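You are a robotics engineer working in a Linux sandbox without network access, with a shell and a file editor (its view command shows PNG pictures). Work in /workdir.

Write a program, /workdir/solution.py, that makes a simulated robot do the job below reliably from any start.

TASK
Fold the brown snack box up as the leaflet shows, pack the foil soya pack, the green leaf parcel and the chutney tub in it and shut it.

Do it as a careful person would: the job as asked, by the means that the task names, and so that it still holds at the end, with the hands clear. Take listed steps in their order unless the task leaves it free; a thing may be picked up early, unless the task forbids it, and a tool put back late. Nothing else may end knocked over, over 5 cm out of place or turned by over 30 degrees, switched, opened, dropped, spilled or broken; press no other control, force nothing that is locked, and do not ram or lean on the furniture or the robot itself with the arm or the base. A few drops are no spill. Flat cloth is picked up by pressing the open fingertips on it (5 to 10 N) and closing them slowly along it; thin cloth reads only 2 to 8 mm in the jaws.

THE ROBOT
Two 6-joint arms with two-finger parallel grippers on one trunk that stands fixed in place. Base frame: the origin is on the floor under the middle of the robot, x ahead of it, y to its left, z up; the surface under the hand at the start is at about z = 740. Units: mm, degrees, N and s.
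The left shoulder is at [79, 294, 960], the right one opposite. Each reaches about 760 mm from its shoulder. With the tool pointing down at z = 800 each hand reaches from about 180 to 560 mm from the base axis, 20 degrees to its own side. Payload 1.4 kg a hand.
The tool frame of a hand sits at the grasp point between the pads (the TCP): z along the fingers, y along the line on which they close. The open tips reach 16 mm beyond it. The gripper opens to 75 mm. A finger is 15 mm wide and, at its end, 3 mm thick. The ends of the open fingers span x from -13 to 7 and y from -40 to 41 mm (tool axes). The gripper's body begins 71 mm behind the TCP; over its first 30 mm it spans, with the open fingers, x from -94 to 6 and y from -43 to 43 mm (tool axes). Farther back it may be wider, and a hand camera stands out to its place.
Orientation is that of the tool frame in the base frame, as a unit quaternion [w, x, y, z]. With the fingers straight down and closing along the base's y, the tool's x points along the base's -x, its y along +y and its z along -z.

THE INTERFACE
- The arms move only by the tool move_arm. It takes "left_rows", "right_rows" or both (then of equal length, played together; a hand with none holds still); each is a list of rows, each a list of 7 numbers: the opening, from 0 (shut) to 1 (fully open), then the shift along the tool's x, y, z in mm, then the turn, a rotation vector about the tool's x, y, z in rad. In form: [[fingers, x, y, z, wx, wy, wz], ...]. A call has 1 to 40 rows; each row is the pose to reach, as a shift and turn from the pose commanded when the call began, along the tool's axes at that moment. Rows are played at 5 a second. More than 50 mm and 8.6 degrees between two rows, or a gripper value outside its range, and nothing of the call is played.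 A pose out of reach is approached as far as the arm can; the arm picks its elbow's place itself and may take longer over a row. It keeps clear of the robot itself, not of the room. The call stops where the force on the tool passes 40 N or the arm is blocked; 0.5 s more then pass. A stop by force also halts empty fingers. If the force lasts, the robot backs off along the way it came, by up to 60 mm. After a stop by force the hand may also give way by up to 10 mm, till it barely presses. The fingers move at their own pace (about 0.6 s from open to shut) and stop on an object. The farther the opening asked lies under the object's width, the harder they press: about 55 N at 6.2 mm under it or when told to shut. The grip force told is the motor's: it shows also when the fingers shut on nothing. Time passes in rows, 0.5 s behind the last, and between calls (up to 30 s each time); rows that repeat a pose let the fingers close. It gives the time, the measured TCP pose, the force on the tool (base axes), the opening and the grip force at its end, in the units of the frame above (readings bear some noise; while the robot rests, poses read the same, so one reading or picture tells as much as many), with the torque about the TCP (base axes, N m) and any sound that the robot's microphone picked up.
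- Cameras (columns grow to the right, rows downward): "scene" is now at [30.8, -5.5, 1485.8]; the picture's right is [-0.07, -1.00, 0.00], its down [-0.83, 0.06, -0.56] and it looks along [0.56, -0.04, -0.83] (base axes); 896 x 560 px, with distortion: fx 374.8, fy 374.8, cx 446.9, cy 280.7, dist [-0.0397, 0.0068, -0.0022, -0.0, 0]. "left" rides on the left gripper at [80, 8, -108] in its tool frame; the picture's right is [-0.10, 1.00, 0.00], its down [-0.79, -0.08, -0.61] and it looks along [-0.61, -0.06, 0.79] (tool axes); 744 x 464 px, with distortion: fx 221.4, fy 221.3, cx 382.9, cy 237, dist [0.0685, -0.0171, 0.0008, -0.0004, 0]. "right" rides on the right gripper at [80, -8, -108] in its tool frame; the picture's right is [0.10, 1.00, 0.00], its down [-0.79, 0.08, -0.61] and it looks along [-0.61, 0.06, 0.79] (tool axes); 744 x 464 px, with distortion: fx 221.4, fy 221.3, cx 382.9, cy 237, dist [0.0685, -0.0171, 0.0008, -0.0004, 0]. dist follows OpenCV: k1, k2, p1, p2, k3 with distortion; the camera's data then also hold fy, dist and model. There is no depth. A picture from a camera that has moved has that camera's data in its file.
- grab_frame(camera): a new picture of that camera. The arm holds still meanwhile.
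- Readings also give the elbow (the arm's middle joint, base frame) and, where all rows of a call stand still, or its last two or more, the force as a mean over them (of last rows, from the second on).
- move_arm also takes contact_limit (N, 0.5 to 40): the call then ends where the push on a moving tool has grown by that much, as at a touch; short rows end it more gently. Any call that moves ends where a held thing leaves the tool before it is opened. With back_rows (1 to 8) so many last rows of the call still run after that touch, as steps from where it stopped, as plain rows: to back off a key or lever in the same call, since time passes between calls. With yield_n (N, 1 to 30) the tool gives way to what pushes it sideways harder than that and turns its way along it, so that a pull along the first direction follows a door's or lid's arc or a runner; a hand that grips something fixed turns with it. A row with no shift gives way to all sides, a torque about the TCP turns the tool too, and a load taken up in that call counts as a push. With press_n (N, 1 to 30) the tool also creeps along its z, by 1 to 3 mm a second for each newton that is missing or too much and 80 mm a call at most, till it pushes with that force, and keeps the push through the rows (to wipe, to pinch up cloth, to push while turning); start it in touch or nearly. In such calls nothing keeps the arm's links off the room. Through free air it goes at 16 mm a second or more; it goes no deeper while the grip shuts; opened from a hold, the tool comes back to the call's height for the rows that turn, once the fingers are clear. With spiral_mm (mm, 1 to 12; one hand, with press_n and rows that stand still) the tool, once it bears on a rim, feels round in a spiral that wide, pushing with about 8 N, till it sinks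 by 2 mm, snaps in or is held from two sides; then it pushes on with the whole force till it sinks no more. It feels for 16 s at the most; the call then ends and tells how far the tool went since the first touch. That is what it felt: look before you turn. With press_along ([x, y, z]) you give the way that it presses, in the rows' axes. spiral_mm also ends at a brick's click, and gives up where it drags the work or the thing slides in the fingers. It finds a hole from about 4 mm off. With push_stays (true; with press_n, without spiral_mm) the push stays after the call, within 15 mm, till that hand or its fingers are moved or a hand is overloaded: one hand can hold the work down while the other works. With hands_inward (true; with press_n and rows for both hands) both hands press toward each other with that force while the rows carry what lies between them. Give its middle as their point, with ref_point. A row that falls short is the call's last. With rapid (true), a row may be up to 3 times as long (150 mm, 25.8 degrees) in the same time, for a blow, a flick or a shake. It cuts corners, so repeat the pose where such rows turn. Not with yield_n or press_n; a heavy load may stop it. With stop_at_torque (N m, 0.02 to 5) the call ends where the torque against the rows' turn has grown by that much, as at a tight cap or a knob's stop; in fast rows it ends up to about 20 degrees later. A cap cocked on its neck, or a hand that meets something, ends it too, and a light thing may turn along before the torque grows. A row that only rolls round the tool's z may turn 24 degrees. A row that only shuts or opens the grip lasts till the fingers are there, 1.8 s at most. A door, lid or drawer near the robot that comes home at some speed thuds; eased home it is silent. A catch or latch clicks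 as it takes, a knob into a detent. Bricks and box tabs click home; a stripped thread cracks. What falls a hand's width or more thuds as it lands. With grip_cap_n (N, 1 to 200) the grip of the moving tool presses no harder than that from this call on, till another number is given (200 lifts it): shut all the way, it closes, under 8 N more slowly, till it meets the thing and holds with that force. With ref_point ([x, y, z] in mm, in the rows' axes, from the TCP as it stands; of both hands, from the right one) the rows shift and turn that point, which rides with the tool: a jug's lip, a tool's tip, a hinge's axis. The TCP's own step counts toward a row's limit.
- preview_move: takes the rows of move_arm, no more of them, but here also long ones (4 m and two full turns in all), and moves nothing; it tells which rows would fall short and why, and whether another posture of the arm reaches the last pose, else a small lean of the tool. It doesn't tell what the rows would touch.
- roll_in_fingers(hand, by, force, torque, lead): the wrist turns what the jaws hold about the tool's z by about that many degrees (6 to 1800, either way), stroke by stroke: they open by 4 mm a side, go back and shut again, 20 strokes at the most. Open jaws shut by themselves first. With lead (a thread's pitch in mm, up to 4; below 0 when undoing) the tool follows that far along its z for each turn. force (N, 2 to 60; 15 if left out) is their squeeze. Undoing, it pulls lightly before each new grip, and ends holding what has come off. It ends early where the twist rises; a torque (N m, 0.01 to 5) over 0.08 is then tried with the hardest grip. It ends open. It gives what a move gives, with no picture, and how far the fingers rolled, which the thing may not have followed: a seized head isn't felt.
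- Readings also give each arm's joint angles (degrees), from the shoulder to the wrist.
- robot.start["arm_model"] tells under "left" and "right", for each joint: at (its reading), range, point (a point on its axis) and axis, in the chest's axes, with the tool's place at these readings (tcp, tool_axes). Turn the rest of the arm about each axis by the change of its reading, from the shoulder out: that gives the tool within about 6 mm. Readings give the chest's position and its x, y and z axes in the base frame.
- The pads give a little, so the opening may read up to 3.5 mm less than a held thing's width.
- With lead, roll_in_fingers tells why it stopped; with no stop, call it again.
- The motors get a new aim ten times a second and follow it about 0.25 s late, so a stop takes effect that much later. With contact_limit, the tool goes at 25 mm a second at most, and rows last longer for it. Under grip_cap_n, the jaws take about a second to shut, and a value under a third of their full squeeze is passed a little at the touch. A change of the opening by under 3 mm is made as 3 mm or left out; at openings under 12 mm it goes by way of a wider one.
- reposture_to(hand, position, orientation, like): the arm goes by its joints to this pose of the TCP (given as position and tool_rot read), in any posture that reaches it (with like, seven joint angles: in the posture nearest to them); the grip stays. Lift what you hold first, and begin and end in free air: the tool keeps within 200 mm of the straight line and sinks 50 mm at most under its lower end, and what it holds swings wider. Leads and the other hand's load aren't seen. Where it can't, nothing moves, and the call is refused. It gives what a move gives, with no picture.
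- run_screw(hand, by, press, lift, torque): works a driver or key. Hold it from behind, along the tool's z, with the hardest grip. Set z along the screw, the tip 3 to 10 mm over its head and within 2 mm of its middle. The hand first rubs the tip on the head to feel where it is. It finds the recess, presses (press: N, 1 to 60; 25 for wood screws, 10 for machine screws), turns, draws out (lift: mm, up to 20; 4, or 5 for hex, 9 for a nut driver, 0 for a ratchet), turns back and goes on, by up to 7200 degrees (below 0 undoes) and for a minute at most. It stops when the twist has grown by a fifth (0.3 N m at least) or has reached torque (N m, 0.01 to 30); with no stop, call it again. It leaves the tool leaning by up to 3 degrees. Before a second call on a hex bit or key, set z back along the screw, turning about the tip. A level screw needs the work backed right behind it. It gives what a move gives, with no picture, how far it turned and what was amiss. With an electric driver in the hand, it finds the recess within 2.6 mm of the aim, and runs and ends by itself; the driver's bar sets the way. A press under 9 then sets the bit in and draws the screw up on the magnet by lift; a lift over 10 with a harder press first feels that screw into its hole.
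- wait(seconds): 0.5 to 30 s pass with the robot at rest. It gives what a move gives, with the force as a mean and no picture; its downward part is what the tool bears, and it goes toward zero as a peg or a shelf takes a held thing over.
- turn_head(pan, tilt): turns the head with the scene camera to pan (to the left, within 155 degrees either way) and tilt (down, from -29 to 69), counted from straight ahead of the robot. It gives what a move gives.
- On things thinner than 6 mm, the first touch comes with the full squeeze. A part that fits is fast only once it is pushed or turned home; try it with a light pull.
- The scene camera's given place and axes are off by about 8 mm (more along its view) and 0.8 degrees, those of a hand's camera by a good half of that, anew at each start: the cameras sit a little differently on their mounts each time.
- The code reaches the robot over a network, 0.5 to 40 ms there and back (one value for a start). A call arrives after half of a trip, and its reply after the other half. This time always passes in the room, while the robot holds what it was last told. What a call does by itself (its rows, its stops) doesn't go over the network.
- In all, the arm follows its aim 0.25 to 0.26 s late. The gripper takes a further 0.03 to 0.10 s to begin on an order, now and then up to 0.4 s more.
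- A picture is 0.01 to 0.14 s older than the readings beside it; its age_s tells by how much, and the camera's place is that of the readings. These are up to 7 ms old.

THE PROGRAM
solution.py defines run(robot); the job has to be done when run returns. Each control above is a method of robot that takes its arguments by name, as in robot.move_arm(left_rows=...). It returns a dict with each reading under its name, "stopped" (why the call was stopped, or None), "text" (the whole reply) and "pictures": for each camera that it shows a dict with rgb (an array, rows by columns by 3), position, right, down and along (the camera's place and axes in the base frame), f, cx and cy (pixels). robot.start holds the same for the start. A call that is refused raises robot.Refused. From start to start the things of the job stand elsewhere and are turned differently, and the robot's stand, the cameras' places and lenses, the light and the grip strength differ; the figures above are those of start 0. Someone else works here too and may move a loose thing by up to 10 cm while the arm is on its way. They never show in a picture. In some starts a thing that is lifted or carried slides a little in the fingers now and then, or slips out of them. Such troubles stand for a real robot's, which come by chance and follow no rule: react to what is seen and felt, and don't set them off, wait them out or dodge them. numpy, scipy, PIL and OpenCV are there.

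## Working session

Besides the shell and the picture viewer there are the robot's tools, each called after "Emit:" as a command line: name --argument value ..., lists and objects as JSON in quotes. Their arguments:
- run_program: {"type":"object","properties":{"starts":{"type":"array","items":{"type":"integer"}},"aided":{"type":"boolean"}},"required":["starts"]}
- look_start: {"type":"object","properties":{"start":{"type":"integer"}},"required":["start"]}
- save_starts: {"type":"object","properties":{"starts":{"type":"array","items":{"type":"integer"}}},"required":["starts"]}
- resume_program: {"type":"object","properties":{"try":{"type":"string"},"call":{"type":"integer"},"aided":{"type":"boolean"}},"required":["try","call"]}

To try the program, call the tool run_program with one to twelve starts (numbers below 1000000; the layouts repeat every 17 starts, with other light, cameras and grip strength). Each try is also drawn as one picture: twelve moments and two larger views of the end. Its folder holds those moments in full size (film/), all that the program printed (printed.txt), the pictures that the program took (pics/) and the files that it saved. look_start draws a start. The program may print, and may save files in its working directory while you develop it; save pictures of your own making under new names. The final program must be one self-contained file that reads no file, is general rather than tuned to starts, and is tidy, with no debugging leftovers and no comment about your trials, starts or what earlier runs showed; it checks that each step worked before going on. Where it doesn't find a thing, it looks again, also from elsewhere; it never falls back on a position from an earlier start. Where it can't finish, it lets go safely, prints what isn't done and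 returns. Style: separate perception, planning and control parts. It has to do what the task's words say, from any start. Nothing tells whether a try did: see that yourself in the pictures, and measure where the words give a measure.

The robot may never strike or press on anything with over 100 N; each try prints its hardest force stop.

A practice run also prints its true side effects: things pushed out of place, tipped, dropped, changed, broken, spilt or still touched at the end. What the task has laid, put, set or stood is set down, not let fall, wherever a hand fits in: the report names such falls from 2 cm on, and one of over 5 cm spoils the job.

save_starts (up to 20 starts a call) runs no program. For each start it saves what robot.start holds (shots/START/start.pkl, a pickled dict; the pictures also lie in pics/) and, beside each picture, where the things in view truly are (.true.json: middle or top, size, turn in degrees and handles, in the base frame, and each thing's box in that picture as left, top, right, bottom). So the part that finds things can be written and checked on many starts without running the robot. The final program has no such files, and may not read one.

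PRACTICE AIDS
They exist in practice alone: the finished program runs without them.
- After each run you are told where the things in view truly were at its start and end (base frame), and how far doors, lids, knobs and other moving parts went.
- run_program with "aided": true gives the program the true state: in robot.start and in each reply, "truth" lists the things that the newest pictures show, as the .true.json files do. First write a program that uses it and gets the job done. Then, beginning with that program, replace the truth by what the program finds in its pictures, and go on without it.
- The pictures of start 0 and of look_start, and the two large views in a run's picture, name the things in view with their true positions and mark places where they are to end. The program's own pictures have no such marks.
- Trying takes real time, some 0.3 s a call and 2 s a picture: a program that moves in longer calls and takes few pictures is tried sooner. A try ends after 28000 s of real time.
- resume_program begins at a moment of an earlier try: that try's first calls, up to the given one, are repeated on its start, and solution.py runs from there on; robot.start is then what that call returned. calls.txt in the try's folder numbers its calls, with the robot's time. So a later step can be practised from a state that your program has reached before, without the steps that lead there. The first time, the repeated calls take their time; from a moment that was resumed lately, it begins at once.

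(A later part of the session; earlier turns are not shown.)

Emit:
run_program --starts '[61,63,64,65,67,71,72,73,78,79,81,84]' --aided true

```text
start 61: the program ran to its end; ended at 1435 s after 782 calls; force stops 1, the hardest at 40 N; side effects: none; picture: runs/091_start61/film.png
truly, at the start (base frame, mm): brown snack box middle [379.0, -263.0, 741.0], turned -179.0 degrees; foil soya pack middle [356.0, 47.0, 750.0], turned -158.0 degrees; brown snack box inside top [379.0, -264.0, 743.0], turned -179.0 degrees; green leaf parcel middle [647.0, 34.0, 750.0], turned 179.0 degrees; chutney tub middle [605.0, -125.0, 750.0], turned -160.0 degrees; brown snack box right side middle [266.0, -265.0, 741.0], turned to -0.0 degrees (shut 90.0, open 0.0); brown snack box right front ear middle [263.0, -147.0, 741.0], turned to -0.0 degrees (shut 90.0, open 0.0); brown snack box front wall middle [376.0, -144.0, 741.0], turned to -0.0 degrees (shut 90.0, open 0.0); brown snack box right back ear middle [268.0, -382.0, 741.0], turned to 0.0 degrees (shut 90.0, open 0.0); brown snack box wall top middle [376.0, -114.0, 741.0], turned to -0.0 degrees (shut 90.0, open 0.0); brown snack box back wall middle [381.0, -381.0, 741.0], turned to -0.0 degrees (shut 90.0, open 0.0); brown snack box inner wall middle [375.0, -85.0, 741.0], turned to -0.0 degrees (shut 90.0, open 0.0); brown snack box left side middle [492.0, -260.0, 741.0], turned to 0.0 degrees (shut 90.0, open 0.0); brown snack box left front ear middle [489.0, -143.0, 741.0], turned to -0.0 degrees (shut 90.0, open 0.0); brown snack box left back ear middle [494.0, -378.0, 741.0], turned to 0.0 degrees (shut 90.0, open 0.0); brown snack box right lid wing middle [281.0, -499.0, 741.0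], turned to 0.0 degrees (shut 90.0, open 0.0)
truly, at the end (base frame, mm): cup rack middle [365.0, 735.0, 748.0], turned -90.0 degrees; brown snack box back wall middle [397.0, -115.0, 768.0], turned to 87.7 degrees (shut 90.0, open 0.0); brown snack box wall top middle [388.0, 66.0, 794.0], turned to 92.0 degrees (shut 90.0, open 0.0); brown snack box front wall middle [388.0, 69.0, 768.0], turned to 89.5 degrees (shut 90.0, open 0.0); brown snack box inner wall middle [388.0, 62.0, 768.0], turned to 87.2 degrees (shut 90.0, open 0.0); brown snack box lid flap middle [389.0, 58.0, 769.0], turned to 86.2 degrees (shut 90.0, open 0.0)
truly, parts that move: brown snack box right side turns from 90 (shut) to 0 (open) degrees: -0 at the start, -0 to 156.5 on the way, 89.5 at the end; brown snack box right front ear turns from 90 (shut) to 0 (open) degrees: -0 at the start, -59.4 to 162.4 on the way, 89.6 at the end; brown snack box front wall turns from 90 (shut) to 0 (open) degrees: -0 at the start, -0.4 to 90.4 on the way, 89.5 at the end; brown snack box right back ear turns from 90 (shut) to 0 (open) degrees: 0 at the start, -59.8 to 161 on the way, 89.5 at the end; brown snack box wall top turns from 90 (shut) to 0 (open) degrees: -0 at the start, -0.2 to 97 on the way, 92 at the end; brown snack box back wall turns from 90 (shut) to 0 (open) degrees: -0 at the start, -1.9 to 90.5 on the way, 87.7 at the end; brown snack box inner wall turns from 90 (shut) to 0 (open) degrees: -0 at the start, -0 to 111.3 on the way, 87.2 at the end; brown snack box left side turns from 90 (shut) to 0 (open) degrees: 0 at the start, 0 to 154 on the way, 89.5 at the end

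start 63: the program ran to its end; ended at 1435 s after 824 calls; force stops 0; side effects: none; picture: runs/091_start63/film.png
truly, at the start (base frame, mm): brown snack box middle [428.0, -80.0, 741.0], turned -160.0 degrees; foil soya pack middle [350.0, 213.0, 750.0], turned 130.0 degrees; brown snack box inside top [429.0, -82.0, 743.0], turned -160.0 degrees; green leaf parcel middle [532.0, 286.0, 750.0], turned 82.0 degrees; chutney tub middle [564.0, 158.0, 750.0], turned -69.0 degrees; brown snack box right front ear middle [281.0, -9.0, 741.0], turned to -0.0 degrees (shut 90.0, open 0.0); brown snack box right side middle [322.0, -119.0, 741.0], turned to 0.0 degrees (shut 90.0, open 0.0); brown snack box front wall middle [387.0, 31.0, 741.0], turned to -0.0 degrees (shut 90.0, open 0.0); brown snack box wall top middle [377.0, 59.0, 741.0], turned to -0.0 degrees (shut 90.0, open 0.0); brown snack box inner wall middle [366.0, 86.0, 741.0], turned to -0.0 degrees (shut 90.0, open 0.0); brown snack box right back ear middle [363.0, -230.0, 741.0], turned to 0.0 degrees (shut 90.0, open 0.0); brown snack box back wall middle [469.0, -191.0, 741.0], turned to -0.0 degrees (shut 90.0, open 0.0); brown snack box left front ear middle [493.0, 69.0, 741.0], turned to -0.0 degrees (shut 90.0, open 0.0); brown snack box left side middle [534.0, -41.0, 741.0], turned to 0.0 degrees (shut 90.0, open 0.0); brown snack box right lid wing middle [413.0, -336.0, 741.0], turned to 0.0 degrees (shut 90.0, open 0.0); brown snack box left back ear middle [575.0, -151.0, 741.0], turned to 0.0 degrees (shut 90.0, open 0.0)
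truly, at the end (base frame, mm): brown snack box back wall middle [404.0, -104.0, 768.0], turned to 87.7 degrees (shut 90.0, open 0.0); brown snack box wall top middle [391.0, 77.0, 794.0], turned to 91.1 degrees (shut 90.0, open 0.0); brown snack box front wall middle [391.0, 80.0, 768.0], turned to 89.5 degrees (shut 90.0, open 0.0); brown snack box inner wall middle [391.0, 73.0, 768.0], turned to 88.1 degrees (shut 90.0, open 0.0); brown snack box lid flap middle [392.0, 69.0, 771.0], turned to 86.8 degrees (shut 90.0, open 0.0)
truly, parts that move: brown snack box right front ear turns from 90 (shut) to 0 (open) degrees: -0 at the start, -55.3 to 162.4 on the way, 89.6 at the end; brown snack box right side turns from 90 (shut) to 0 (open) degrees: 0 at the start, 0 to 155.2 on the way, 89.4 at the end; brown snack box front wall turns from 90 (shut) to 0 (open) degrees: -0 at the start, -0.7 to 90.4 on the way, 89.5 at the end; brown snack box wall top turns from 90 (shut) to 0 (open) degrees: -0 at the start, -0.1 to 95.1 on the way, 91.1 at the end; brown snack box inner wall turns from 90 (shut) to 0 (open) degrees: -0 at the start, -0 to 105.2 on the way, 88.1 at the end; brown snack box right back ear turns from 90 (shut) to 0 (open) degrees: 0 at the start, -55.6 to 161.8 on the way, 89.5 at the end; brown snack box back wall turns from 90 (shut) to 0 (open) degrees: -0 at the start, -1.6 to 90.5 on the way, 87.7 at the end; brown snack box left front ear turns from 90 (shut) to 0 (open) degrees: -0 at the start, -40 to 157 on the way, 89.6 at the end

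start 64: the program ran to its end; ended at 1549 s after 866 calls; force stops 2, the hardest at 102 N; side effects: none; picture: runs/091_start64/film.png
truly, at the start (base frame, mm): brown snack box middle [336.0, -7.0, 741.0], turned 178.0 degrees; foil soya pack middle [253.0, 271.0, 750.0], turned -18.0 degrees; brown snack box inside top [336.0, -8.0, 743.0], turned 178.0 degrees; green leaf parcel middle [529.0, 103.0, 750.0], turned 127.0 degrees; chutney tub middle [552.0, -9.0, 750.0], turned -69.0 degrees; brown snack box inner wall middle [341.0, 171.0, 741.0], turned to -0.0 degrees (shut 90.0, open 0.0); brown snack box wall top middle [340.0, 142.0, 741.0], turned to -0.0 degrees (shut 90.0, open 0.0); brown snack box front wall middle [340.0, 112.0, 741.0], turned to -0.0 degrees (shut 90.0, open 0.0); brown snack box right side middle [223.0, -3.0, 741.0], turned to 0.0 degrees (shut 90.0, open 0.0); brown snack box right back ear middle [219.0, -120.0, 741.0], turned to 0.0 degrees (shut 90.0, open 0.0); brown snack box back wall middle [332.0, -125.0, 741.0], turned to -0.0 degrees (shut 90.0, open 0.0); brown snack box right front ear middle [227.0, 115.0, 741.0], turned to -0.0 degrees (shut 90.0, open 0.0); brown snack box left front ear middle [452.0, 107.0, 741.0], turned to -0.0 degrees (shut 90.0, open 0.0); brown snack box left side middle [449.0, -10.0, 741.0], turned to 0.0 degrees (shut 90.0, open 0.0); brown snack box left back ear middle [445.0, -128.0, 741.0], turned to 0.0 degrees (shut 90.0, open 0.0); brown snack box right lid wing middle [225.0, -238.0, 741.0], turned to 0.0 degrees (shut 90.0, open 0.0)
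truly, at the end (base frame, mm): brown snack box back wall middle [386.0, -104.0, 768.0], turned to 87.7 degrees (shut 90.0, open 0.0); brown snack box wall top middle [372.0, 77.0, 794.0], turned to 91.9 degrees (shut 90.0, open 0.0); brown snack box front wall middle [372.0, 80.0, 768.0], turned to 89.5 degrees (shut 90.0, open 0.0); brown snack box inner wall middle [372.0, 73.0, 768.0], turned to 87.3 degrees (shut 90.0, open 0.0); brown snack box lid flap middle [373.0, 69.0, 770.0], turned to 86.7 degrees (shut 90.0, open 0.0); cup rack middle [265.0, 835.0, 748.0], turned -90.0 degrees
truly, parts that move: brown snack box inner wall turns from 90 (shut) to 0 (open) degrees: -0 at the start, -0 to 105 on the way, 87.3 at the end; brown snack box wall top turns from 90 (shut) to 0 (open) degrees: -0 at the start, -0.1 to 97.1 on the way, 91.9 at the end; brown snack box front wall turns from 90 (shut) to 0 (open) degrees: -0 at the start, -0.3 to 90.4 on the way, 89.5 at the end; brown snack box right side turns from 90 (shut) to 0 (open) degrees: 0 at the start, 0 to 153.6 on the way, 89.4 at the end; brown snack box right back ear turns from 90 (shut) to 0 (open) degrees: 0 at the start, -49.5 to 162 on the way, 89.5 at the end; brown snack box back wall turns from 90 (shut) to 0 (open) degrees: -0 at the start, -1.4 to 90.5 on the way, 87.7 at the end; brown snack box right front ear turns from 90 (shut) to 0 (open) degrees: -0 at the start, -49.1 to 162.3 on the way, 89.6 at the end; brown snack box left front ear turns from 90 (shut) to 0 (open) degrees: -0 at the start, -43.3 to 153.7 on the way, 89.6 at the end

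start 65: the program ran to its end; ended at 1524 s after 857 calls; force stops 1, the hardest at 40 N; side effects: none; picture: runs/091_start65/film.png
truly, at the start (base frame, mm): brown snack box middle [436.0, -66.0, 741.0], turned -179.0 degrees; foil soya pack middle [714.0, 96.0, 750.0], turned -94.0 degrees; brown snack box inside top [436.0, -67.0, 743.0], turned -179.0 degrees; green leaf parcel middle [485.0, 243.0, 750.0], turned -139.0 degrees; chutney tub middle [588.0, 93.0, 750.0], turned -145.0 degrees; brown snack box right side middle [323.0, -68.0, 741.0], turned to 0.0 degrees (shut 90.0, open 0.0); brown snack box right back ear middle [326.0, -186.0, 741.0], turned to 0.0 degrees (shut 90.0, open 0.0); brown snack box right front ear middle [320.0, 49.0, 741.0], turned to -0.0 degrees (shut 90.0, open 0.0); brown snack box back wall middle [439.0, -184.0, 741.0], turned to -0.0 degrees (shut 90.0, open 0.0); brown snack box front wall middle [433.0, 53.0, 741.0], turned to -0.0 degrees (shut 90.0, open 0.0); brown snack box wall top middle [432.0, 83.0, 741.0], turned to -0.0 degrees (shut 90.0, open 0.0); brown snack box right lid wing middle [340.0, -303.0, 741.0], turned to 0.0 degrees (shut 90.0, open 0.0); brown snack box inner wall middle [432.0, 112.0, 741.0], turned to -0.0 degrees (shut 90.0, open 0.0); brown snack box left side middle [549.0, -63.0, 741.0], turned to 0.0 degrees (shut 90.0, open 0.0); brown snack box lid middle [442.0, -297.0, 741.0], turned to 0.0 degrees (shut 90.0, open 0.0); brown snack box left back ear middle [552.0, -180.0, 741.0], turned to 0.0 degrees (shut 90.0, open 0.0)
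truly, at the end (base frame, mm): brown snack box back wall middle [407.0, -119.0, 768.0], turned to 87.7 degrees (shut 90.0, open 0.0); brown snack box wall top middle [405.0, 62.0, 794.0], turned to 91.7 degrees (shut 90.0, open 0.0); brown snack box front wall middle [405.0, 66.0, 768.0], turned to 89.5 degrees (shut 90.0, open 0.0); brown snack box inner wall middle [405.0, 59.0, 768.0], turned to 87.5 degrees (shut 90.0, open 0.0); cup rack middle [415.0, 785.0, 748.0], turned -90.0 degrees; brown snack box lid flap middle [405.0, 54.0, 770.0], turned to 86.7 degrees (shut 90.0, open 0.0)
truly, parts that move: brown snack box right side turns from 90 (shut) to 0 (open) degrees: 0 at the start, 0 to 152.5 on the way, 89.4 at the end; brown snack box right back ear turns from 90 (shut) to 0 (open) degrees: 0 at the start, -46.1 to 161.7 on the way, 89.5 at the end; brown snack box right front ear turns from 90 (shut) to 0 (open) degrees: -0 at the start, -45.7 to 162.5 on the way, 89.6 at the end; brown snack box back wall turns from 90 (shut) to 0 (open) degrees: -0 at the start, -2.1 to 90.5 on the way, 87.7 at the end; brown snack box front wall turns from 90 (shut) to 0 (open) degrees: -0 at the start, -0.6 to 90.4 on the way, 89.5 at the end; brown snack box wall top turns from 90 (shut) to 0 (open) degrees: -0 at the start, -0.1 to 97 on the way, 91.7 at the end; brown snack box right lid wing turns from 90 (shut) to 0 (open) degrees: 0 at the start, 0 to 152.3 on the way, 90.7 at the end; brown snack box inner wall turns from 90 (shut) to 0 (open) degrees: -0 at the start, -0 to 107.2 on the way, 87.5 at the end

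start 67: the program ran to its end; ended at 1433 s after 788 calls; force stops 0; side effects: none; picture: runs/091_start67/film.png
truly, at the start (base frame, mm): brown snack box middle [333.0, -147.0, 741.0], turned -175.0 degrees; foil soya pack middle [468.0, 297.0, 750.0], turned -61.0 degrees; brown snack box inside top [333.0, -149.0, 743.0], turned -175.0 degrees; green leaf parcel middle [433.0, 158.0, 750.0], turned -174.0 degrees; chutney tub middle [271.0, 195.0, 750.0], turned -94.0 degrees; brown snack box front wall middle [323.0, -29.0, 741.0], turned to -0.0 degrees (shut 90.0, open 0.0); brown snack box right side middle [220.0, -156.0, 741.0], turned to 0.0 degrees (shut 90.0, open 0.0); brown snack box wall top middle [321.0, 1.0, 741.0], turned to -0.0 degrees (shut 90.0, open 0.0); brown snack box right front ear middle [211.0, -39.0, 741.0], turned to -0.0 degrees (shut 90.0, open 0.0); brown snack box left side middle [446.0, -138.0, 741.0], turned to 0.0 degrees (shut 90.0, open 0.0); brown snack box inner wall middle [319.0, 30.0, 741.0], turned to 0.0 degrees (shut 90.0, open 0.0); brown snack box left front ear middle [436.0, -21.0, 741.0], turned to -0.0 degrees (shut 90.0, open 0.0); brown snack box back wall middle [342.0, -265.0, 741.0], turned to -0.0 degrees (shut 90.0, open 0.0); brown snack box right back ear middle [230.0, -273.0, 741.0], turned to 0.0 degrees (shut 90.0, open 0.0); brown snack box left back ear middle [455.0, -255.0, 741.0], turned to 0.0 degrees (shut 90.0, open 0.0); brown snack box lid middle [351.0, -378.0, 741.0], turned to 0.0 degrees (shut 90.0, open 0.0)
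truly, at the end (base frame, mm): brown snack box back wall middle [386.0, -113.0, 768.0], turned to 87.7 degrees (shut 90.0, open 0.0); brown snack box wall top middle [375.0, 68.0, 794.0], turned to 93.1 degrees (shut 90.0, open 0.0); brown snack box front wall middle [375.0, 71.0, 768.0], turned to 89.5 degrees (shut 90.0, open 0.0); brown snack box inner wall middle [375.0, 64.0, 768.0], turned to 86.1 degrees (shut 90.0, open 0.0); brown snack box lid flap middle [376.0, 59.0, 770.0], turned to 86.5 degrees (shut 90.0, open 0.0)
truly, parts that move: brown snack box front wall turns from 90 (shut) to 0 (open) degrees: -0 at the start, -2.2 to 90.4 on the way, 89.5 at the end; brown snack box right side turns from 90 (shut) to 0 (open) degrees: 0 at the start, 0 to 160.2 on the way, 89.6 at the end; brown snack box wall top turns from 90 (shut) to 0 (open) degrees: -0 at the start, -0.1 to 96.8 on the way, 93.1 at the end; brown snack box right front ear turns from 90 (shut) to 0 (open) degrees: -0 at the start, -70.3 to 162.2 on the way, 89.6 at the end; brown snack box left side turns from 90 (shut) to 0 (open) degrees: 0 at the start, 0 to 157.1 on the way, 89.6 at the end; brown snack box inner wall turns from 90 (shut) to 0 (open) degrees: 0 at the start, 0 to 104.4 on the way, 86.1 at the end; brown snack box left front ear turns from 90 (shut) to 0 (open) degrees: -0 at the start, -61.3 to 155 on the way, 89.6 at the end; brown snack box back wall turns from 90 (shut) to 0 (open) degrees: -0 at the start, -1.3 to 90.5 on the way, 87.7 at the end

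start 71: the program ran to its end; ended at 1442 s after 829 calls; force stops 0; side effects: none; picture: runs/091_start71/film.png
truly, at the start (base frame, mm): brown snack box middle [509.0, -126.0, 741.0], turned 172.0 degrees; foil soya pack middle [446.0, 175.0, 750.0], turned 6.0 degrees; brown snack box inside top [509.0, -128.0, 743.0], turned 172.0 degrees; green leaf parcel middle [575.0, 243.0, 750.0], turned 90.0 degrees; chutney tub middle [635.0, 39.0, 750.0], turned -131.0 degrees; brown snack box right front ear middle [413.0, 6.0, 741.0], turned to -0.0 degrees (shut 90.0, open 0.0); brown snack box right side middle [397.0, -111.0, 741.0], turned to 0.0 degrees (shut 90.0, open 0.0); brown snack box inner wall middle [533.0, 50.0, 741.0], turned to -0.0 degrees (shut 90.0, open 0.0); brown snack box right back ear middle [382.0, -227.0, 741.0], turned to 0.0 degrees (shut 90.0, open 0.0); brown snack box wall top middle [529.0, 21.0, 741.0], turned to -0.0 degrees (shut 90.0, open 0.0); brown snack box front wall middle [525.0, -9.0, 741.0], turned to -0.0 degrees (shut 90.0, open 0.0); brown snack box back wall middle [493.0, -243.0, 741.0], turned to -0.0 degrees (shut 90.0, open 0.0); brown snack box right lid wing middle [376.0, -345.0, 741.0], turned to 0.0 degrees (shut 90.0, open 0.0); brown snack box left front ear middle [637.0, -25.0, 741.0], turned to -0.0 degrees (shut 90.0, open 0.0); brown snack box lid middle [478.0, -355.0, 741.0], turned to 0.0 degrees (shut 90.0, open 0.0)
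truly, at the end (base frame, mm): brown snack box back wall middle [410.0, -93.0, 768.0], turned to 87.7 degrees (shut 90.0, open 0.0); cup rack middle [415.0, 785.0, 748.0], turned -90.0 degrees; brown snack box wall top middle [405.0, 88.0, 795.0], turned to 90.4 degrees (shut 90.0, open 0.0); brown snack box front wall middle [405.0, 92.0, 768.0], turned to 89.5 degrees (shut 90.0, open 0.0); brown snack box inner wall middle [405.0, 85.0, 768.0], turned to 88.9 degrees (shut 90.0, open 0.0)
truly, parts that move: brown snack box right front ear turns from 90 (shut) to 0 (open) degrees: -0 at the start, -33.8 to 162 on the way, 89.6 at the end; brown snack box right side turns from 90 (shut) to 0 (open) degrees: 0 at the start, 0 to 149.5 on the way, 89.4 at the end; brown snack box inner wall turns from 90 (shut) to 0 (open) degrees: -0 at the start, -0 to 106.3 on the way, 88.9 at the end; brown snack box right back ear turns from 90 (shut) to 0 (open) degrees: 0 at the start, -34.3 to 162.4 on the way, 89.5 at the end; brown snack box wall top turns from 90 (shut) to 0 (open) degrees: -0 at the start, -0.1 to 96.7 on the way, 90.4 at the end; brown snack box front wall turns from 90 (shut) to 0 (open) degrees: -0 at the start, -1.9 to 90.3 on the way, 89.5 at the end; brown snack box back wall turns from 90 (shut) to 0 (open) degrees: -0 at the start, -2.2 to 90.5 on the way, 87.7 at the end; brown snack box right lid wing turns from 90 (shut) to 0 (open) degrees: 0 at the start, 0 to 152.4 on the way, 90.6 at the end

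start 72: the program ran to its end; ended at 1466 s after 835 calls; force stops 0; side effects: none; picture: runs/091_start72/film.png
truly, at the start (base frame, mm): brown snack box middle [296.0, -70.0, 741.0], turned -179.0 degrees; foil soya pack middle [253.0, 212.0, 750.0], turned 150.0 degrees; brown snack box inside top [296.0, -72.0, 743.0], turned -179.0 degrees; green leaf parcel middle [410.0, 191.0, 750.0], turned -70.0 degrees; chutney tub middle [598.0, 119.0, 750.0], turned -119.0 degrees; brown snack box right side middle [182.0, -72.0, 741.0], turned to 0.0 degrees (shut 90.0, open 0.0); brown snack box front wall middle [294.0, 48.0, 741.0], turned to -0.0 degrees (shut 90.0, open 0.0); brown snack box right front ear middle [181.0, 46.0, 741.0], turned to -0.0 degrees (shut 90.0, open 0.0); brown snack box wall top middle [294.0, 78.0, 741.0], turned to -0.0 degrees (shut 90.0, open 0.0); brown snack box inner wall middle [293.0, 107.0, 741.0], turned to -0.0 degrees (shut 90.0, open 0.0); brown snack box left side middle [409.0, -69.0, 741.0], turned to 0.0 degrees (shut 90.0, open 0.0); brown snack box back wall middle [297.0, -189.0, 741.0], turned to -0.0 degrees (shut 90.0, open 0.0); brown snack box left front ear middle [407.0, 49.0, 741.0], turned to -0.0 degrees (shut 90.0, open 0.0); brown snack box right back ear middle [184.0, -189.0, 741.0], turned to 0.0 degrees (shut 90.0, open 0.0); brown snack box left back ear middle [410.0, -186.0, 741.0], turned to 0.0 degrees (shut 90.0, open 0.0); brown snack box lid middle [299.0, -302.0, 741.0], turned to 0.0 degrees (shut 90.0, open 0.0)
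truly, at the end (base frame, mm): brown snack box back wall middle [382.0, -140.0, 768.0], turned to 87.7 degrees (shut 90.0, open 0.0); brown snack box right lid wing middle [291.0, -61.0, 772.0], turned to 90.7 degrees (shut 90.0, open 0.0); leaflet middle [614.0, -210.0, 873.0], turned -78.0 degrees; brown snack box right side middle [286.0, -57.0, 768.0], turned to 89.7 degrees (shut 90.0, open 0.0); brown snack box lid middle [373.0, -55.0, 792.0], turned to 93.6 degrees (shut 90.0, open 0.0); brown snack box wall top middle [363.0, 40.0, 794.0], turned to 92.1 degrees (shut 90.0, open 0.0); cup rack middle [265.0, 835.0, 748.0], turned -90.0 degrees
truly, parts that move: brown snack box right side turns from 90 (shut) to 0 (open) degrees: 0 at the start, 0 to 149.3 on the way, 89.7 at the end; brown snack box front wall turns from 90 (shut) to 0 (open) degrees: -0 at the start, -1 to 90.3 on the way, 89.5 at the end; brown snack box right front ear turns from 90 (shut) to 0 (open) degrees: -0 at the start, -32.8 to 161.5 on the way, 89.6 at the end; brown snack box wall top turns from 90 (shut) to 0 (open) degrees: -0 at the start, -0.2 to 92.1 on the way, 92.1 at the end; brown snack box inner wall turns from 90 (shut) to 0 (open) degrees: -0 at the start, -0 to 112.3 on the way, 87.1 at the end; brown snack box left side turns from 90 (shut) to 0 (open) degrees: 0 at the start, 0 to 159.3 on the way, 90.1 at the end; brown snack box back wall turns from 90 (shut) to 0 (open) degrees: -0 at the start, -1.2 to 90.5 on the way, 87.7 at the end; brown snack box left front ear turns from 90 (shut) to 0 (open) degrees: -0 at the start, -68.5 to 158.2 on the way, 89.6 at the end

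start 73: the program ran to its end; ended at 1446 s after 877 calls; force stops 0; side effects: none; picture: runs/091_start73/film.png
truly, at the start (base frame, mm): brown snack box middle [366.0, -126.0, 741.0], turned 160.0 degrees; foil soya pack middle [597.0, 176.0, 750.0], turned 158.0 degrees; brown snack box inside top [365.0, -128.0, 743.0], turned 160.0 degrees; green leaf parcel middle [505.0, 283.0, 750.0], turned -13.0 degrees; chutney tub middle [414.0, 157.0, 750.0], turned 177.0 degrees; brown snack box right side middle [259.0, -88.0, 741.0], turned to 0.0 degrees (shut 90.0, open 0.0); brown snack box back wall middle [326.0, -237.0, 741.0], turned to -0.0 degrees (shut 90.0, open 0.0); brown snack box right front ear middle [299.0, 23.0, 741.0], turned to -0.0 degrees (shut 90.0, open 0.0); brown snack box right back ear middle [220.0, -199.0, 741.0], turned to 0.0 degrees (shut 90.0, open 0.0); brown snack box inner wall middle [426.0, 41.0, 741.0], turned to -0.0 degrees (shut 90.0, open 0.0); brown snack box front wall middle [406.0, -15.0, 741.0], turned to -0.0 degrees (shut 90.0, open 0.0); brown snack box wall top middle [416.0, 13.0, 741.0], turned to -0.0 degrees (shut 90.0, open 0.0); brown snack box left side middle [472.0, -164.0, 741.0], turned to -0.0 degrees (shut 90.0, open 0.0); brown snack box left back ear middle [433.0, -275.0, 741.0], turned to 0.0 degrees (shut 90.0, open 0.0); brown snack box lid middle [288.0, -344.0, 741.0], turned to 0.0 degrees (shut 90.0, open 0.0); brown snack box right lid wing middle [190.0, -313.0, 741.0], turned to 0.0 degrees (shut 90.0, open 0.0)
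truly, at the end (base frame, mm): brown snack box back wall middle [393.0, -110.0, 768.0], turned to 87.7 degrees (shut 90.0, open 0.0); brown snack box wall top middle [388.0, 71.0, 794.0], turned to 90.5 degrees (shut 90.0, open 0.0); brown snack box front wall middle [388.0, 74.0, 768.0], turned to 89.5 degrees (shut 90.0, open 0.0); brown snack box inner wall middle [388.0, 67.0, 768.0], turned to 88.7 degrees (shut 90.0, open 0.0); brown snack box lid flap middle [388.0, 62.0, 769.0], turned to 86.3 degrees (shut 90.0, open 0.0)
truly, parts that move: brown snack box right side turns from 90 (shut) to 0 (open) degrees: 0 at the start, 0 to 157.5 on the way, 89.5 at the end; brown snack box back wall turns from 90 (shut) to 0 (open) degrees: -0 at the start, -1.6 to 90.5 on the way, 87.7 at the end; brown snack box right front ear turns from 90 (shut) to 0 (open) degrees: -0 at the start, -62.6 to 162.1 on the way, 89.6 at the end; brown snack box right back ear turns from 90 (shut) to 0 (open) degrees: 0 at the start, -63 to 162 on the way, 89.5 at the end; brown snack box inner wall turns from 90 (shut) to 0 (open) degrees: -0 at the start, -0 to 110.6 on the way, 88.7 at the end; brown snack box front wall turns from 90 (shut) to 0 (open) degrees: -0 at the start, -1.2 to 90.4 on the way, 89.5 at the end; brown snack box wall top turns from 90 (shut) to 0 (open) degrees: -0 at the start, -0.1 to 96.5 on the way, 90.5 at the end; brown snack box left side turns from 90 (shut) to 0 (open) degrees: -0 at the start, -0 to 160 on the way, 89.5 at the end

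start 78: the program ran to its end; ended at 1577 s after 946 calls; force stops 0; side effects: none; picture: runs/091_start78/film.png
truly, at the start (base frame, mm): brown snack box middle [379.0, -263.0, 741.0], turned -179.0 degrees; foil soya pack middle [356.0, 47.0, 750.0], turned -158.0 degrees; brown snack box inside top [379.0, -264.0, 743.0], turned -179.0 degrees; green leaf parcel middle [647.0, 34.0, 750.0], turned 179.0 degrees; chutney tub middle [605.0, -125.0, 750.0], turned -160.0 degrees; brown snack box right side middle [266.0, -265.0, 741.0], turned to -0.0 degrees (shut 90.0, open 0.0); brown snack box right front ear middle [263.0, -147.0, 741.0], turned to -0.0 degrees (shut 90.0, open 0.0); brown snack box front wall middle [376.0, -144.0, 741.0], turned to -0.0 degrees (shut 90.0, open 0.0); brown snack box wall top middle [376.0, -114.0, 741.0], turned to -0.0 degrees (shut 90.0, open 0.0); brown snack box right back ear middle [268.0, -382.0, 741.0], turned to 0.0 degrees (shut 90.0, open 0.0); brown snack box back wall middle [381.0, -381.0, 741.0], turned to -0.0 degrees (shut 90.0, open 0.0); brown snack box inner wall middle [375.0, -85.0, 741.0], turned to -0.0 degrees (shut 90.0, open 0.0); brown snack box left side middle [492.0, -260.0, 741.0], turned to 0.0 degrees (shut 90.0, open 0.0); brown snack box left front ear middle [489.0, -143.0, 741.0], turned to -0.0 degrees (shut 90.0, open 0.0); brown snack box left back ear middle [494.0, -378.0, 741.0], turned to 0.0 degrees (shut 90.0, open 0.0); brown snack box right lid wing middle [281.0, -499.0, 741.0], turned to 0.0 degrees (shut 90.0, open 0.0)
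truly, at the end (base frame, mm): cup rack middle [365.0, 735.0, 748.0], turned -90.0 degrees; brown snack box back wall middle [389.0, -114.0, 768.0], turned to 87.8 degrees (shut 90.0, open 0.0); brown snack box wall top middle [384.0, 67.0, 795.0], turned to 86.5 degrees (shut 90.0, open 0.0); brown snack box front wall middle [384.0, 70.0, 768.0], turned to 89.5 degrees (shut 90.0, open 0.0); brown snack box inner wall middle [384.0, 63.0, 769.0], turned to 92.7 degrees (shut 90.0, open 0.0)
truly, parts that move: brown snack box right side turns from 90 (shut) to 0 (open) degrees: -0 at the start, -0 to 158.1 on the way, 89.7 at the end; brown snack box right front ear turns from 90 (shut) to 0 (open) degrees: -0 at the start, -64.6 to 162.3 on the way, 89.6 at the end; brown snack box front wall turns from 90 (shut) to 0 (open) degrees: -0 at the start, -1.4 to 90.4 on the way, 89.5 at the end; brown snack box wall top turns from 90 (shut) to 0 (open) degrees: -0 at the start, -0.1 to 86.6 on the way, 86.5 at the end; brown snack box right back ear turns from 90 (shut) to 0 (open) degrees: 0 at the start, -65 to 161.8 on the way, 89.7 at the end; brown snack box back wall turns from 90 (shut) to 0 (open) degrees: -0 at the start, -2 to 90.5 on the way, 87.8 at the end; brown snack box inner wall turns from 90 (shut) to 0 (open) degrees: -0 at the start, -0 to 105.9 on the way, 92.7 at the end; brown snack box left side turns from 90 (shut) to 0 (open) degrees: 0 at the start, 0 to 159.4 on the way, 89.6 at the end

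start 79: the program ran to its end; ended at 1578 s after 905 calls; force stops 0; side effects: none; picture: runs/091_start79/film.png
truly, at the start (base frame, mm): brown snack box middle [463.0, -282.0, 741.0], turned -161.0 degrees; foil soya pack middle [497.0, 146.0, 750.0], turned -157.0 degrees; brown snack box inside top [464.0, -284.0, 743.0], turned -161.0 degrees; green leaf parcel middle [654.0, -138.0, 750.0], turned 119.0 degrees; chutney tub middle [614.0, 34.0, 750.0], turned -17.0 degrees; brown snack box right front ear middle [318.0, -209.0, 741.0], turned to -0.0 degrees (shut 90.0, open 0.0); brown snack box front wall middle [424.0, -171.0, 741.0], turned to -0.0 degrees (shut 90.0, open 0.0); brown snack box right side middle [356.0, -320.0, 741.0], turned to 0.0 degrees (shut 90.0, open 0.0); brown snack box wall top middle [414.0, -142.0, 741.0], turned to -0.0 degrees (shut 90.0, open 0.0); brown snack box inner wall middle [404.0, -115.0, 741.0], turned to -0.0 degrees (shut 90.0, open 0.0); brown snack box left front ear middle [531.0, -134.0, 741.0], turned to -0.0 degrees (shut 90.0, open 0.0); brown snack box right back ear middle [396.0, -431.0, 741.0], turned to 0.0 degrees (shut 90.0, open 0.0); brown snack box left side middle [570.0, -245.0, 741.0], turned to 0.0 degrees (shut 90.0, open 0.0); brown snack box back wall middle [502.0, -394.0, 741.0], turned to -0.0 degrees (shut 90.0, open 0.0); brown snack box left back ear middle [609.0, -356.0, 741.0], turned to 0.0 degrees (shut 90.0, open 0.0); brown snack box right lid wing middle [444.0, -538.0, 741.0], turned to 0.0 degrees (shut 90.0, open 0.0)
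truly, at the end (base frame, mm): brown snack box back wall middle [406.0, -122.0, 768.0], turned to 87.6 degrees (shut 90.0, open 0.0); cup rack middle [415.0, 735.0, 748.0], turned -90.0 degrees; brown snack box wall top middle [396.0, 59.0, 794.0], turned to 91.7 degrees (shut 90.0, open 0.0); brown snack box front wall middle [396.0, 62.0, 768.0], turned to 89.5 degrees (shut 90.0, open 0.0)
truly, parts that move: brown snack box right front ear turns from 90 (shut) to 0 (open) degrees: -0 at the start, -53.4 to 162.4 on the way, 89.6 at the end; brown snack box front wall turns from 90 (shut) to 0 (open) degrees: -0 at the start, -1.2 to 90.4 on the way, 89.5 at the end; brown snack box right side turns from 90 (shut) to 0 (open) degrees: 0 at the start, 0 to 154.7 on the way, 89.4 at the end; brown snack box wall top turns from 90 (shut) to 0 (open) degrees: -0 at the start, -0.1 to 96.7 on the way, 91.7 at the end; brown snack box inner wall turns from 90 (shut) to 0 (open) degrees: -0 at the start, -0 to 105.8 on the way, 87.6 at the end; brown snack box left front ear turns from 90 (shut) to 0 (open) degrees: -0 at the start, -44.8 to 153.5 on the way, 89.6 at the end; brown snack box right back ear turns from 90 (shut) to 0 (open) degrees: 0 at the start, -53.8 to 162 on the way, 89.5 at the end; brown snack box left side turns from 90 (shut) to 0 (open) degrees: 0 at the start, 0 to 152.3 on the way, 90.2 at the end

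start 81: the program ran to its end; ended at 1508 s after 894 calls; force stops 0; side effects: none; picture: runs/091_start81/film.png
truly, at the start (base frame, mm): brown snack box middle [336.0, -7.0, 741.0], turned 178.0 degrees; foil soya pack middle [253.0, 271.0, 750.0], turned -18.0 degrees; brown snack box inside top [336.0, -8.0, 743.0], turned 178.0 degrees; green leaf parcel middle [529.0, 103.0, 750.0], turned 127.0 degrees; chutney tub middle [552.0, -9.0, 750.0], turned -69.0 degrees; brown snack box inner wall middle [342.0, 171.0, 741.0], turned to -0.0 degrees (shut 90.0, open 0.0); brown snack box wall top middle [341.0, 141.0, 741.0], turned to -0.0 degrees (shut 90.0, open 0.0); brown snack box right side middle [223.0, -3.0, 741.0], turned to 0.0 degrees (shut 90.0, open 0.0); brown snack box right back ear middle [219.0, -120.0, 741.0], turned to 0.0 degrees (shut 90.0, open 0.0); brown snack box back wall middle [332.0, -125.0, 741.0], turned to -0.0 degrees (shut 90.0, open 0.0); brown snack box front wall middle [340.0, 112.0, 741.0], turned to -0.0 degrees (shut 90.0, open 0.0); brown snack box right front ear middle [227.0, 114.0, 741.0], turned to -0.0 degrees (shut 90.0, open 0.0); brown snack box left front ear middle [452.0, 107.0, 741.0], turned to -0.0 degrees (shut 90.0, open 0.0); brown snack box left side middle [449.0, -10.0, 741.0], turned to 0.0 degrees (shut 90.0, open 0.0); brown snack box left back ear middle [445.0, -128.0, 741.0], turned to 0.0 degrees (shut 90.0, open 0.0); brown snack box right lid wing middle [225.0, -238.0, 741.0], turned to 0.0 degrees (shut 90.0, open 0.0)
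truly, at the end (base frame, mm): brown snack box back wall middle [404.0, -100.0, 768.0], turned to 87.7 degrees (shut 90.0, open 0.0); brown snack box wall top middle [388.0, 80.0, 795.0], turned to 87.3 degrees (shut 90.0, open 0.0); brown snack box front wall middle [387.0, 84.0, 768.0], turned to 89.5 degrees (shut 90.0, open 0.0); brown snack box inner wall middle [388.0, 76.0, 769.0], turned to 92.0 degrees (shut 90.0, open 0.0); brown snack box lid flap middle [388.0, 72.0, 771.0], turned to 86.8 degrees (shut 90.0, open 0.0); cup rack middle [265.0, 835.0, 748.0], turned -90.0 degrees
truly, parts that move: brown snack box inner wall turns from 90 (shut) to 0 (open) degrees: -0 at the start, -0 to 107.8 on the way, 92 at the end; brown snack box wall top turns from 90 (shut) to 0 (open) degrees: -0 at the start, -0.1 to 87.3 on the way, 87.3 at the end; brown snack box right side turns from 90 (shut) to 0 (open) degrees: 0 at the start, 0 to 159 on the way, 89.4 at the end; brown snack box right back ear turns from 90 (shut) to 0 (open) degrees: 0 at the start, -67.8 to 160.9 on the way, 89.6 at the end; brown snack box back wall turns from 90 (shut) to 0 (open) degrees: -0 at the start, -2 to 90.5 on the way, 87.7 at the end; brown snack box front wall turns from 90 (shut) to 0 (open) degrees: -0 at the start, -2.1 to 90.4 on the way, 89.5 at the end; brown snack box right front ear turns from 90 (shut) to 0 (open) degrees: -0 at the start, -67.5 to 161.8 on the way, 89.6 at the end; brown snack box left front ear turns from 90 (shut) to 0 (open) degrees: -0 at the start, -40.2 to 161.4 on the way, 89.6 at the end

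start 84: the program ran to its end; ended at 1482 s after 839 calls; force stops 0; side effects: none; picture: runs/091_start84/film.png
truly, at the start (base frame, mm): brown snack box middle [333.0, -147.0, 741.0], turned -175.0 degrees; foil soya pack middle [468.0, 297.0, 750.0], turned -61.0 degrees; brown snack box inside top [333.0, -149.0, 743.0], turned -175.0 degrees; green leaf parcel middle [433.0, 158.0, 750.0], turned -174.0 degrees; chutney tub middle [270.0, 195.0, 750.0], turned -94.0 degrees; brown snack box front wall middle [323.0, -29.0, 741.0], turned to -0.0 degrees (shut 90.0, open 0.0); brown snack box wall top middle [321.0, 1.0, 741.0], turned to -0.0 degrees (shut 90.0, open 0.0); brown snack box inner wall middle [319.0, 30.0, 741.0], turned to 0.0 degrees (shut 90.0, open 0.0); brown snack box right front ear middle [211.0, -39.0, 741.0], turned to -0.0 degrees (shut 90.0, open 0.0); brown snack box left front ear middle [436.0, -21.0, 741.0], turned to -0.0 degrees (shut 90.0, open 0.0); brown snack box right side middle [220.0, -156.0, 741.0], turned to 0.0 degrees (shut 90.0, open 0.0); brown snack box left side middle [446.0, -138.0, 741.0], turned to 0.0 degrees (shut 90.0, open 0.0); brown snack box back wall middle [342.0, -265.0, 741.0], turned to -0.0 degrees (shut 90.0, open 0.0); brown snack box right back ear middle [230.0, -273.0, 741.0], turned to 0.0 degrees (shut 90.0, open 0.0); brown snack box left back ear middle [455.0, -255.0, 741.0], turned to 0.0 degrees (shut 90.0, open 0.0); brown snack box lid middle [351.0, -377.0, 741.0], turned to 0.0 degrees (shut 90.0, open 0.0)
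truly, at the end (base frame, mm): brown snack box back wall middle [397.0, -120.0, 768.0], turned to 87.6 degrees (shut 90.0, open 0.0); brown snack box wall top middle [391.0, 62.0, 794.0], turned to 90.7 degrees (shut 90.0, open 0.0); brown snack box front wall middle [391.0, 65.0, 768.0], turned to 89.5 degrees (shut 90.0, open 0.0); brown snack box inner wall middle [391.0, 58.0, 768.0], turned to 88.6 degrees (shut 90.0, open 0.0); brown snack box lid flap middle [391.0, 53.0, 771.0], turned to 86.9 degrees (shut 90.0, open 0.0)
truly, parts that move: brown snack box front wall turns from 90 (shut) to 0 (open) degrees: -0 at the start, -1.9 to 90.4 on the way, 89.5 at the end; brown snack box wall top turns from 90 (shut) to 0 (open) degrees: -0 at the start, -0.2 to 96.7 on the way, 90.7 at the end; brown snack box inner wall turns from 90 (shut) to 0 (open) degrees: 0 at the start, 0 to 111.5 on the way, 88.6 at the end; brown snack box right front ear turns from 90 (shut) to 0 (open) degrees: -0 at the start, -62.4 to 162.8 on the way, 89.6 at the end; brown snack box left front ear turns from 90 (shut) to 0 (open) degrees: -0 at the start, -74.3 to 151.5 on the way, 89.6 at the end; brown snack box right side turns from 90 (shut) to 0 (open) degrees: 0 at the start, 0 to 157.4 on the way, 89.4 at the end; brown snack box left side turns from 90 (shut) to 0 (open) degrees: 0 at the start, 0 to 161.2 on the way, 90.2 at the end; brown snack box back wall turns from 90 (shut) to 0 (open) degrees: -0 at the start, -0.8 to 90.5 on the way, 87.6 at the end
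```

```bash
cd /workdir/dev; python M.py 091
```

```text
start61 v11,11 as as [86 locate unseen err [ 2.4 -2.4 1. ]] as(P20) p19 p33 p70 c91 s p23 p <229 pry:21 row 14 (left ): 40 N >INT35 p67 c95 s e89 s e90 s e91 e90 s 458:FW <484 roll_fron:54/reach row 2 (left ): held thing left tool>++87 BW29 s w91 pt s w94 pt w60 pk pk pk pt 747:SH82/92,98/87 782 DONE t=1434 @(389,-14,741,2,t0)
start63 v11,11 as as p21 p37 p73 c94 s p23 p68 c89 e89 s e91 s e90 e90 s 427:FW++89 BW28 s w90 pt s w94 pt w61 pk pk pk pt 778:SH82/91,98/88 824 DONE t=1434 @(387,-18,741,3,t0)
start64 v11,11 as as as p22 p38 p71 c90 s p14 p23 p33 p65 c93 s e89 s e89 s e91 e91 s 484:FW <506 roll_fron:50 left row 1 (row 1: arm can't take that pose from this posture; short by 0.0 mm a> <507 roll_fron:50 row 8 (right ): 42 N >INT88 522:FW++ <549 roll_fron:50 left row 1 (row 1: arm can't take that pose from this posture; short by 0.0 mm a> <551 roll_fron:51/release:2 row 7 (right ): 102 N >INT <553 back_out row 3 (left ): held thing left tool>89 BW24 s w91 pt s w94 pt w98/89 pk pk pk pt 826:SH82/92,98/87 866 DONE t=1548 @(388,-14,741,5,t0)
start65 v11,11 as 92:rk 109:rk 126:rk p <146 pry:21 row 14 (right ): blocked ( on something outside)>2 p <160 pry:21 row 13 (right ): blocked ( on something outside)>23 p <177 pry:21 row 13 (right ): blocked ( on something outside)> <178 pry:25 row 22 (right ): 40 N >INT27 p <195 pry:21 row 13 (right ): blocked>71 c93 s p26 p66 c91 s e88 s e90 s e86 e91 s 470:FW++89 BW26 s w91 pt s w94 pt w60 pk pk [759 locate [5.1 1.3 0.5] err [ 6.4 -2.3 0.1]] pk pt 816:SH82/92,98/88 857 DONE t=1523 @(401,-15,741,1,t0)
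start67 v11,11 as p23 p41 p72 c93 s p23 p37 p72 c97 s e89 s e89 s e89 s e90 s 420:FW++88 BW16 s w90 pt s w98/89 pt w82/92 pk [660 locate [-6.6 -0.3 0.9] err [-8. -3.8 1.3]] pk pk pt 742:SH82/93,98/86 788 DONE t=1432 @(389,-15,741,2,t0)
start71 v11,11 as as dr p <132 pry:19 row 6 (right ): blocked ( on something outside)>17 p(P22)21 p(P22)27 p64 c89 s p23 p54 p71 c95 [276 LBE=-26/-40*] e89 [302 LBE=-26/-40] e89 [332 LBE=-26/-40] e88 s e91 s 437:FW++89 BW25 s w91 pt s w93 pt w60 pk pk pk pt 789:SH98/89,87 829 DONE t=1441 @(388,-12,741,2,t0)
start72 v11,11 as as as <113 moved chutney tub> <113 INT chutney tub has moved> as [127 locate [-8.2 -0.8 0. ] err [-9.7 1.6 0.9]] p25 p50 p71 c94 s p15 p28 p59 c89 s e88 e91 e89 e90 s(P47) 438:FW(P37)++89 BW27 s w90 pt s w93 pt w61 pk pk pk pt 794:SH82/92,98/87 835 DONE t=1466 @(367,-52,741,5,t0)
start73 v11,11 as as p23 p51 p72 c95 s p20 p46 p71 c94 s e91 s e89 s e89 e90 s 485:FW++88 BW25 s w90 pt s w94 pt w60 pk pk [779 locate [2.7 2.1 0.4] err [6.6 1.7 0.2]] pk pt 835:SH98/89,88 877 DONE t=1445 @(387,-18,741,2,t0)
start78 v11,11 as as [88 locate unseen err [ 2.5 -3.1 0.5]] as p18 p31 p68 c95 s p21 p36 p73 c95 s e88 s e89 s e90 s e90 s 537:FW++88 BW28 s w90 pt s w93 pt w59 pk pk pk pt 901:SH87,92 946 DONE t=1577 @(388,-14,741,2,t0) FL=85
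start79 v11,11 as <65 moved foil soya pack> <65 INT foil soya pack has moved> 73:rk as 110:rk 122:rk 139:rk as [165 locate [ 4.1 -0.3 -0.2] err [ 7.2 1.2 -0.5]] p <196 pry:21 row 13 (right ): blocked ( on something outside)>17 p <213 pry:21 row 13 (right ): blocked>32 p <230 pry:21 row 13 (right ): blocked>72 c91 p20 p34 p69 c <300 crease_ov:13 stopped stopped (right ): blocked ( on something outside)> <300 crease_ov:13 stopped (right ) blocked ( on something outside)>80 c93 s e95/90 s e90 s e88 e89 s 516:FW++89 BW27 s w92 pt s w94 pt w61 pk pk pk pt 864:SH82/92,98/88 905 DONE t=1578 @(409,-24,741,3,t0)
start81 v11,11 as as as p27 p57 c89 s p16 p31 p68 c96 s e88 s e90 s e91 s e89 s 505:FW++88 BW29 s w92 pt s w91 pt w60 pk pk pk pt 849:SH86,92 894 DONE t=1508 @(387,-12,741,5,t0)
start84 v11,11 as as p20 p40 p70 c95 s p22 p68 c95 s e88 s(P39) e90 s e90 s e90 s 461:FW <485 roll_fron:51/release:3 row 2 (left ): held thing left tool>++88 BW27 s w90 pt s w94 pt w59 pk [723 locate [-5.5 0.3 1.5] err [-6.8 -3.1 1.2]] pk pk pt 798:SH98/89,88 839 DONE t=1482 @(393,-19,741,2,t0)
```

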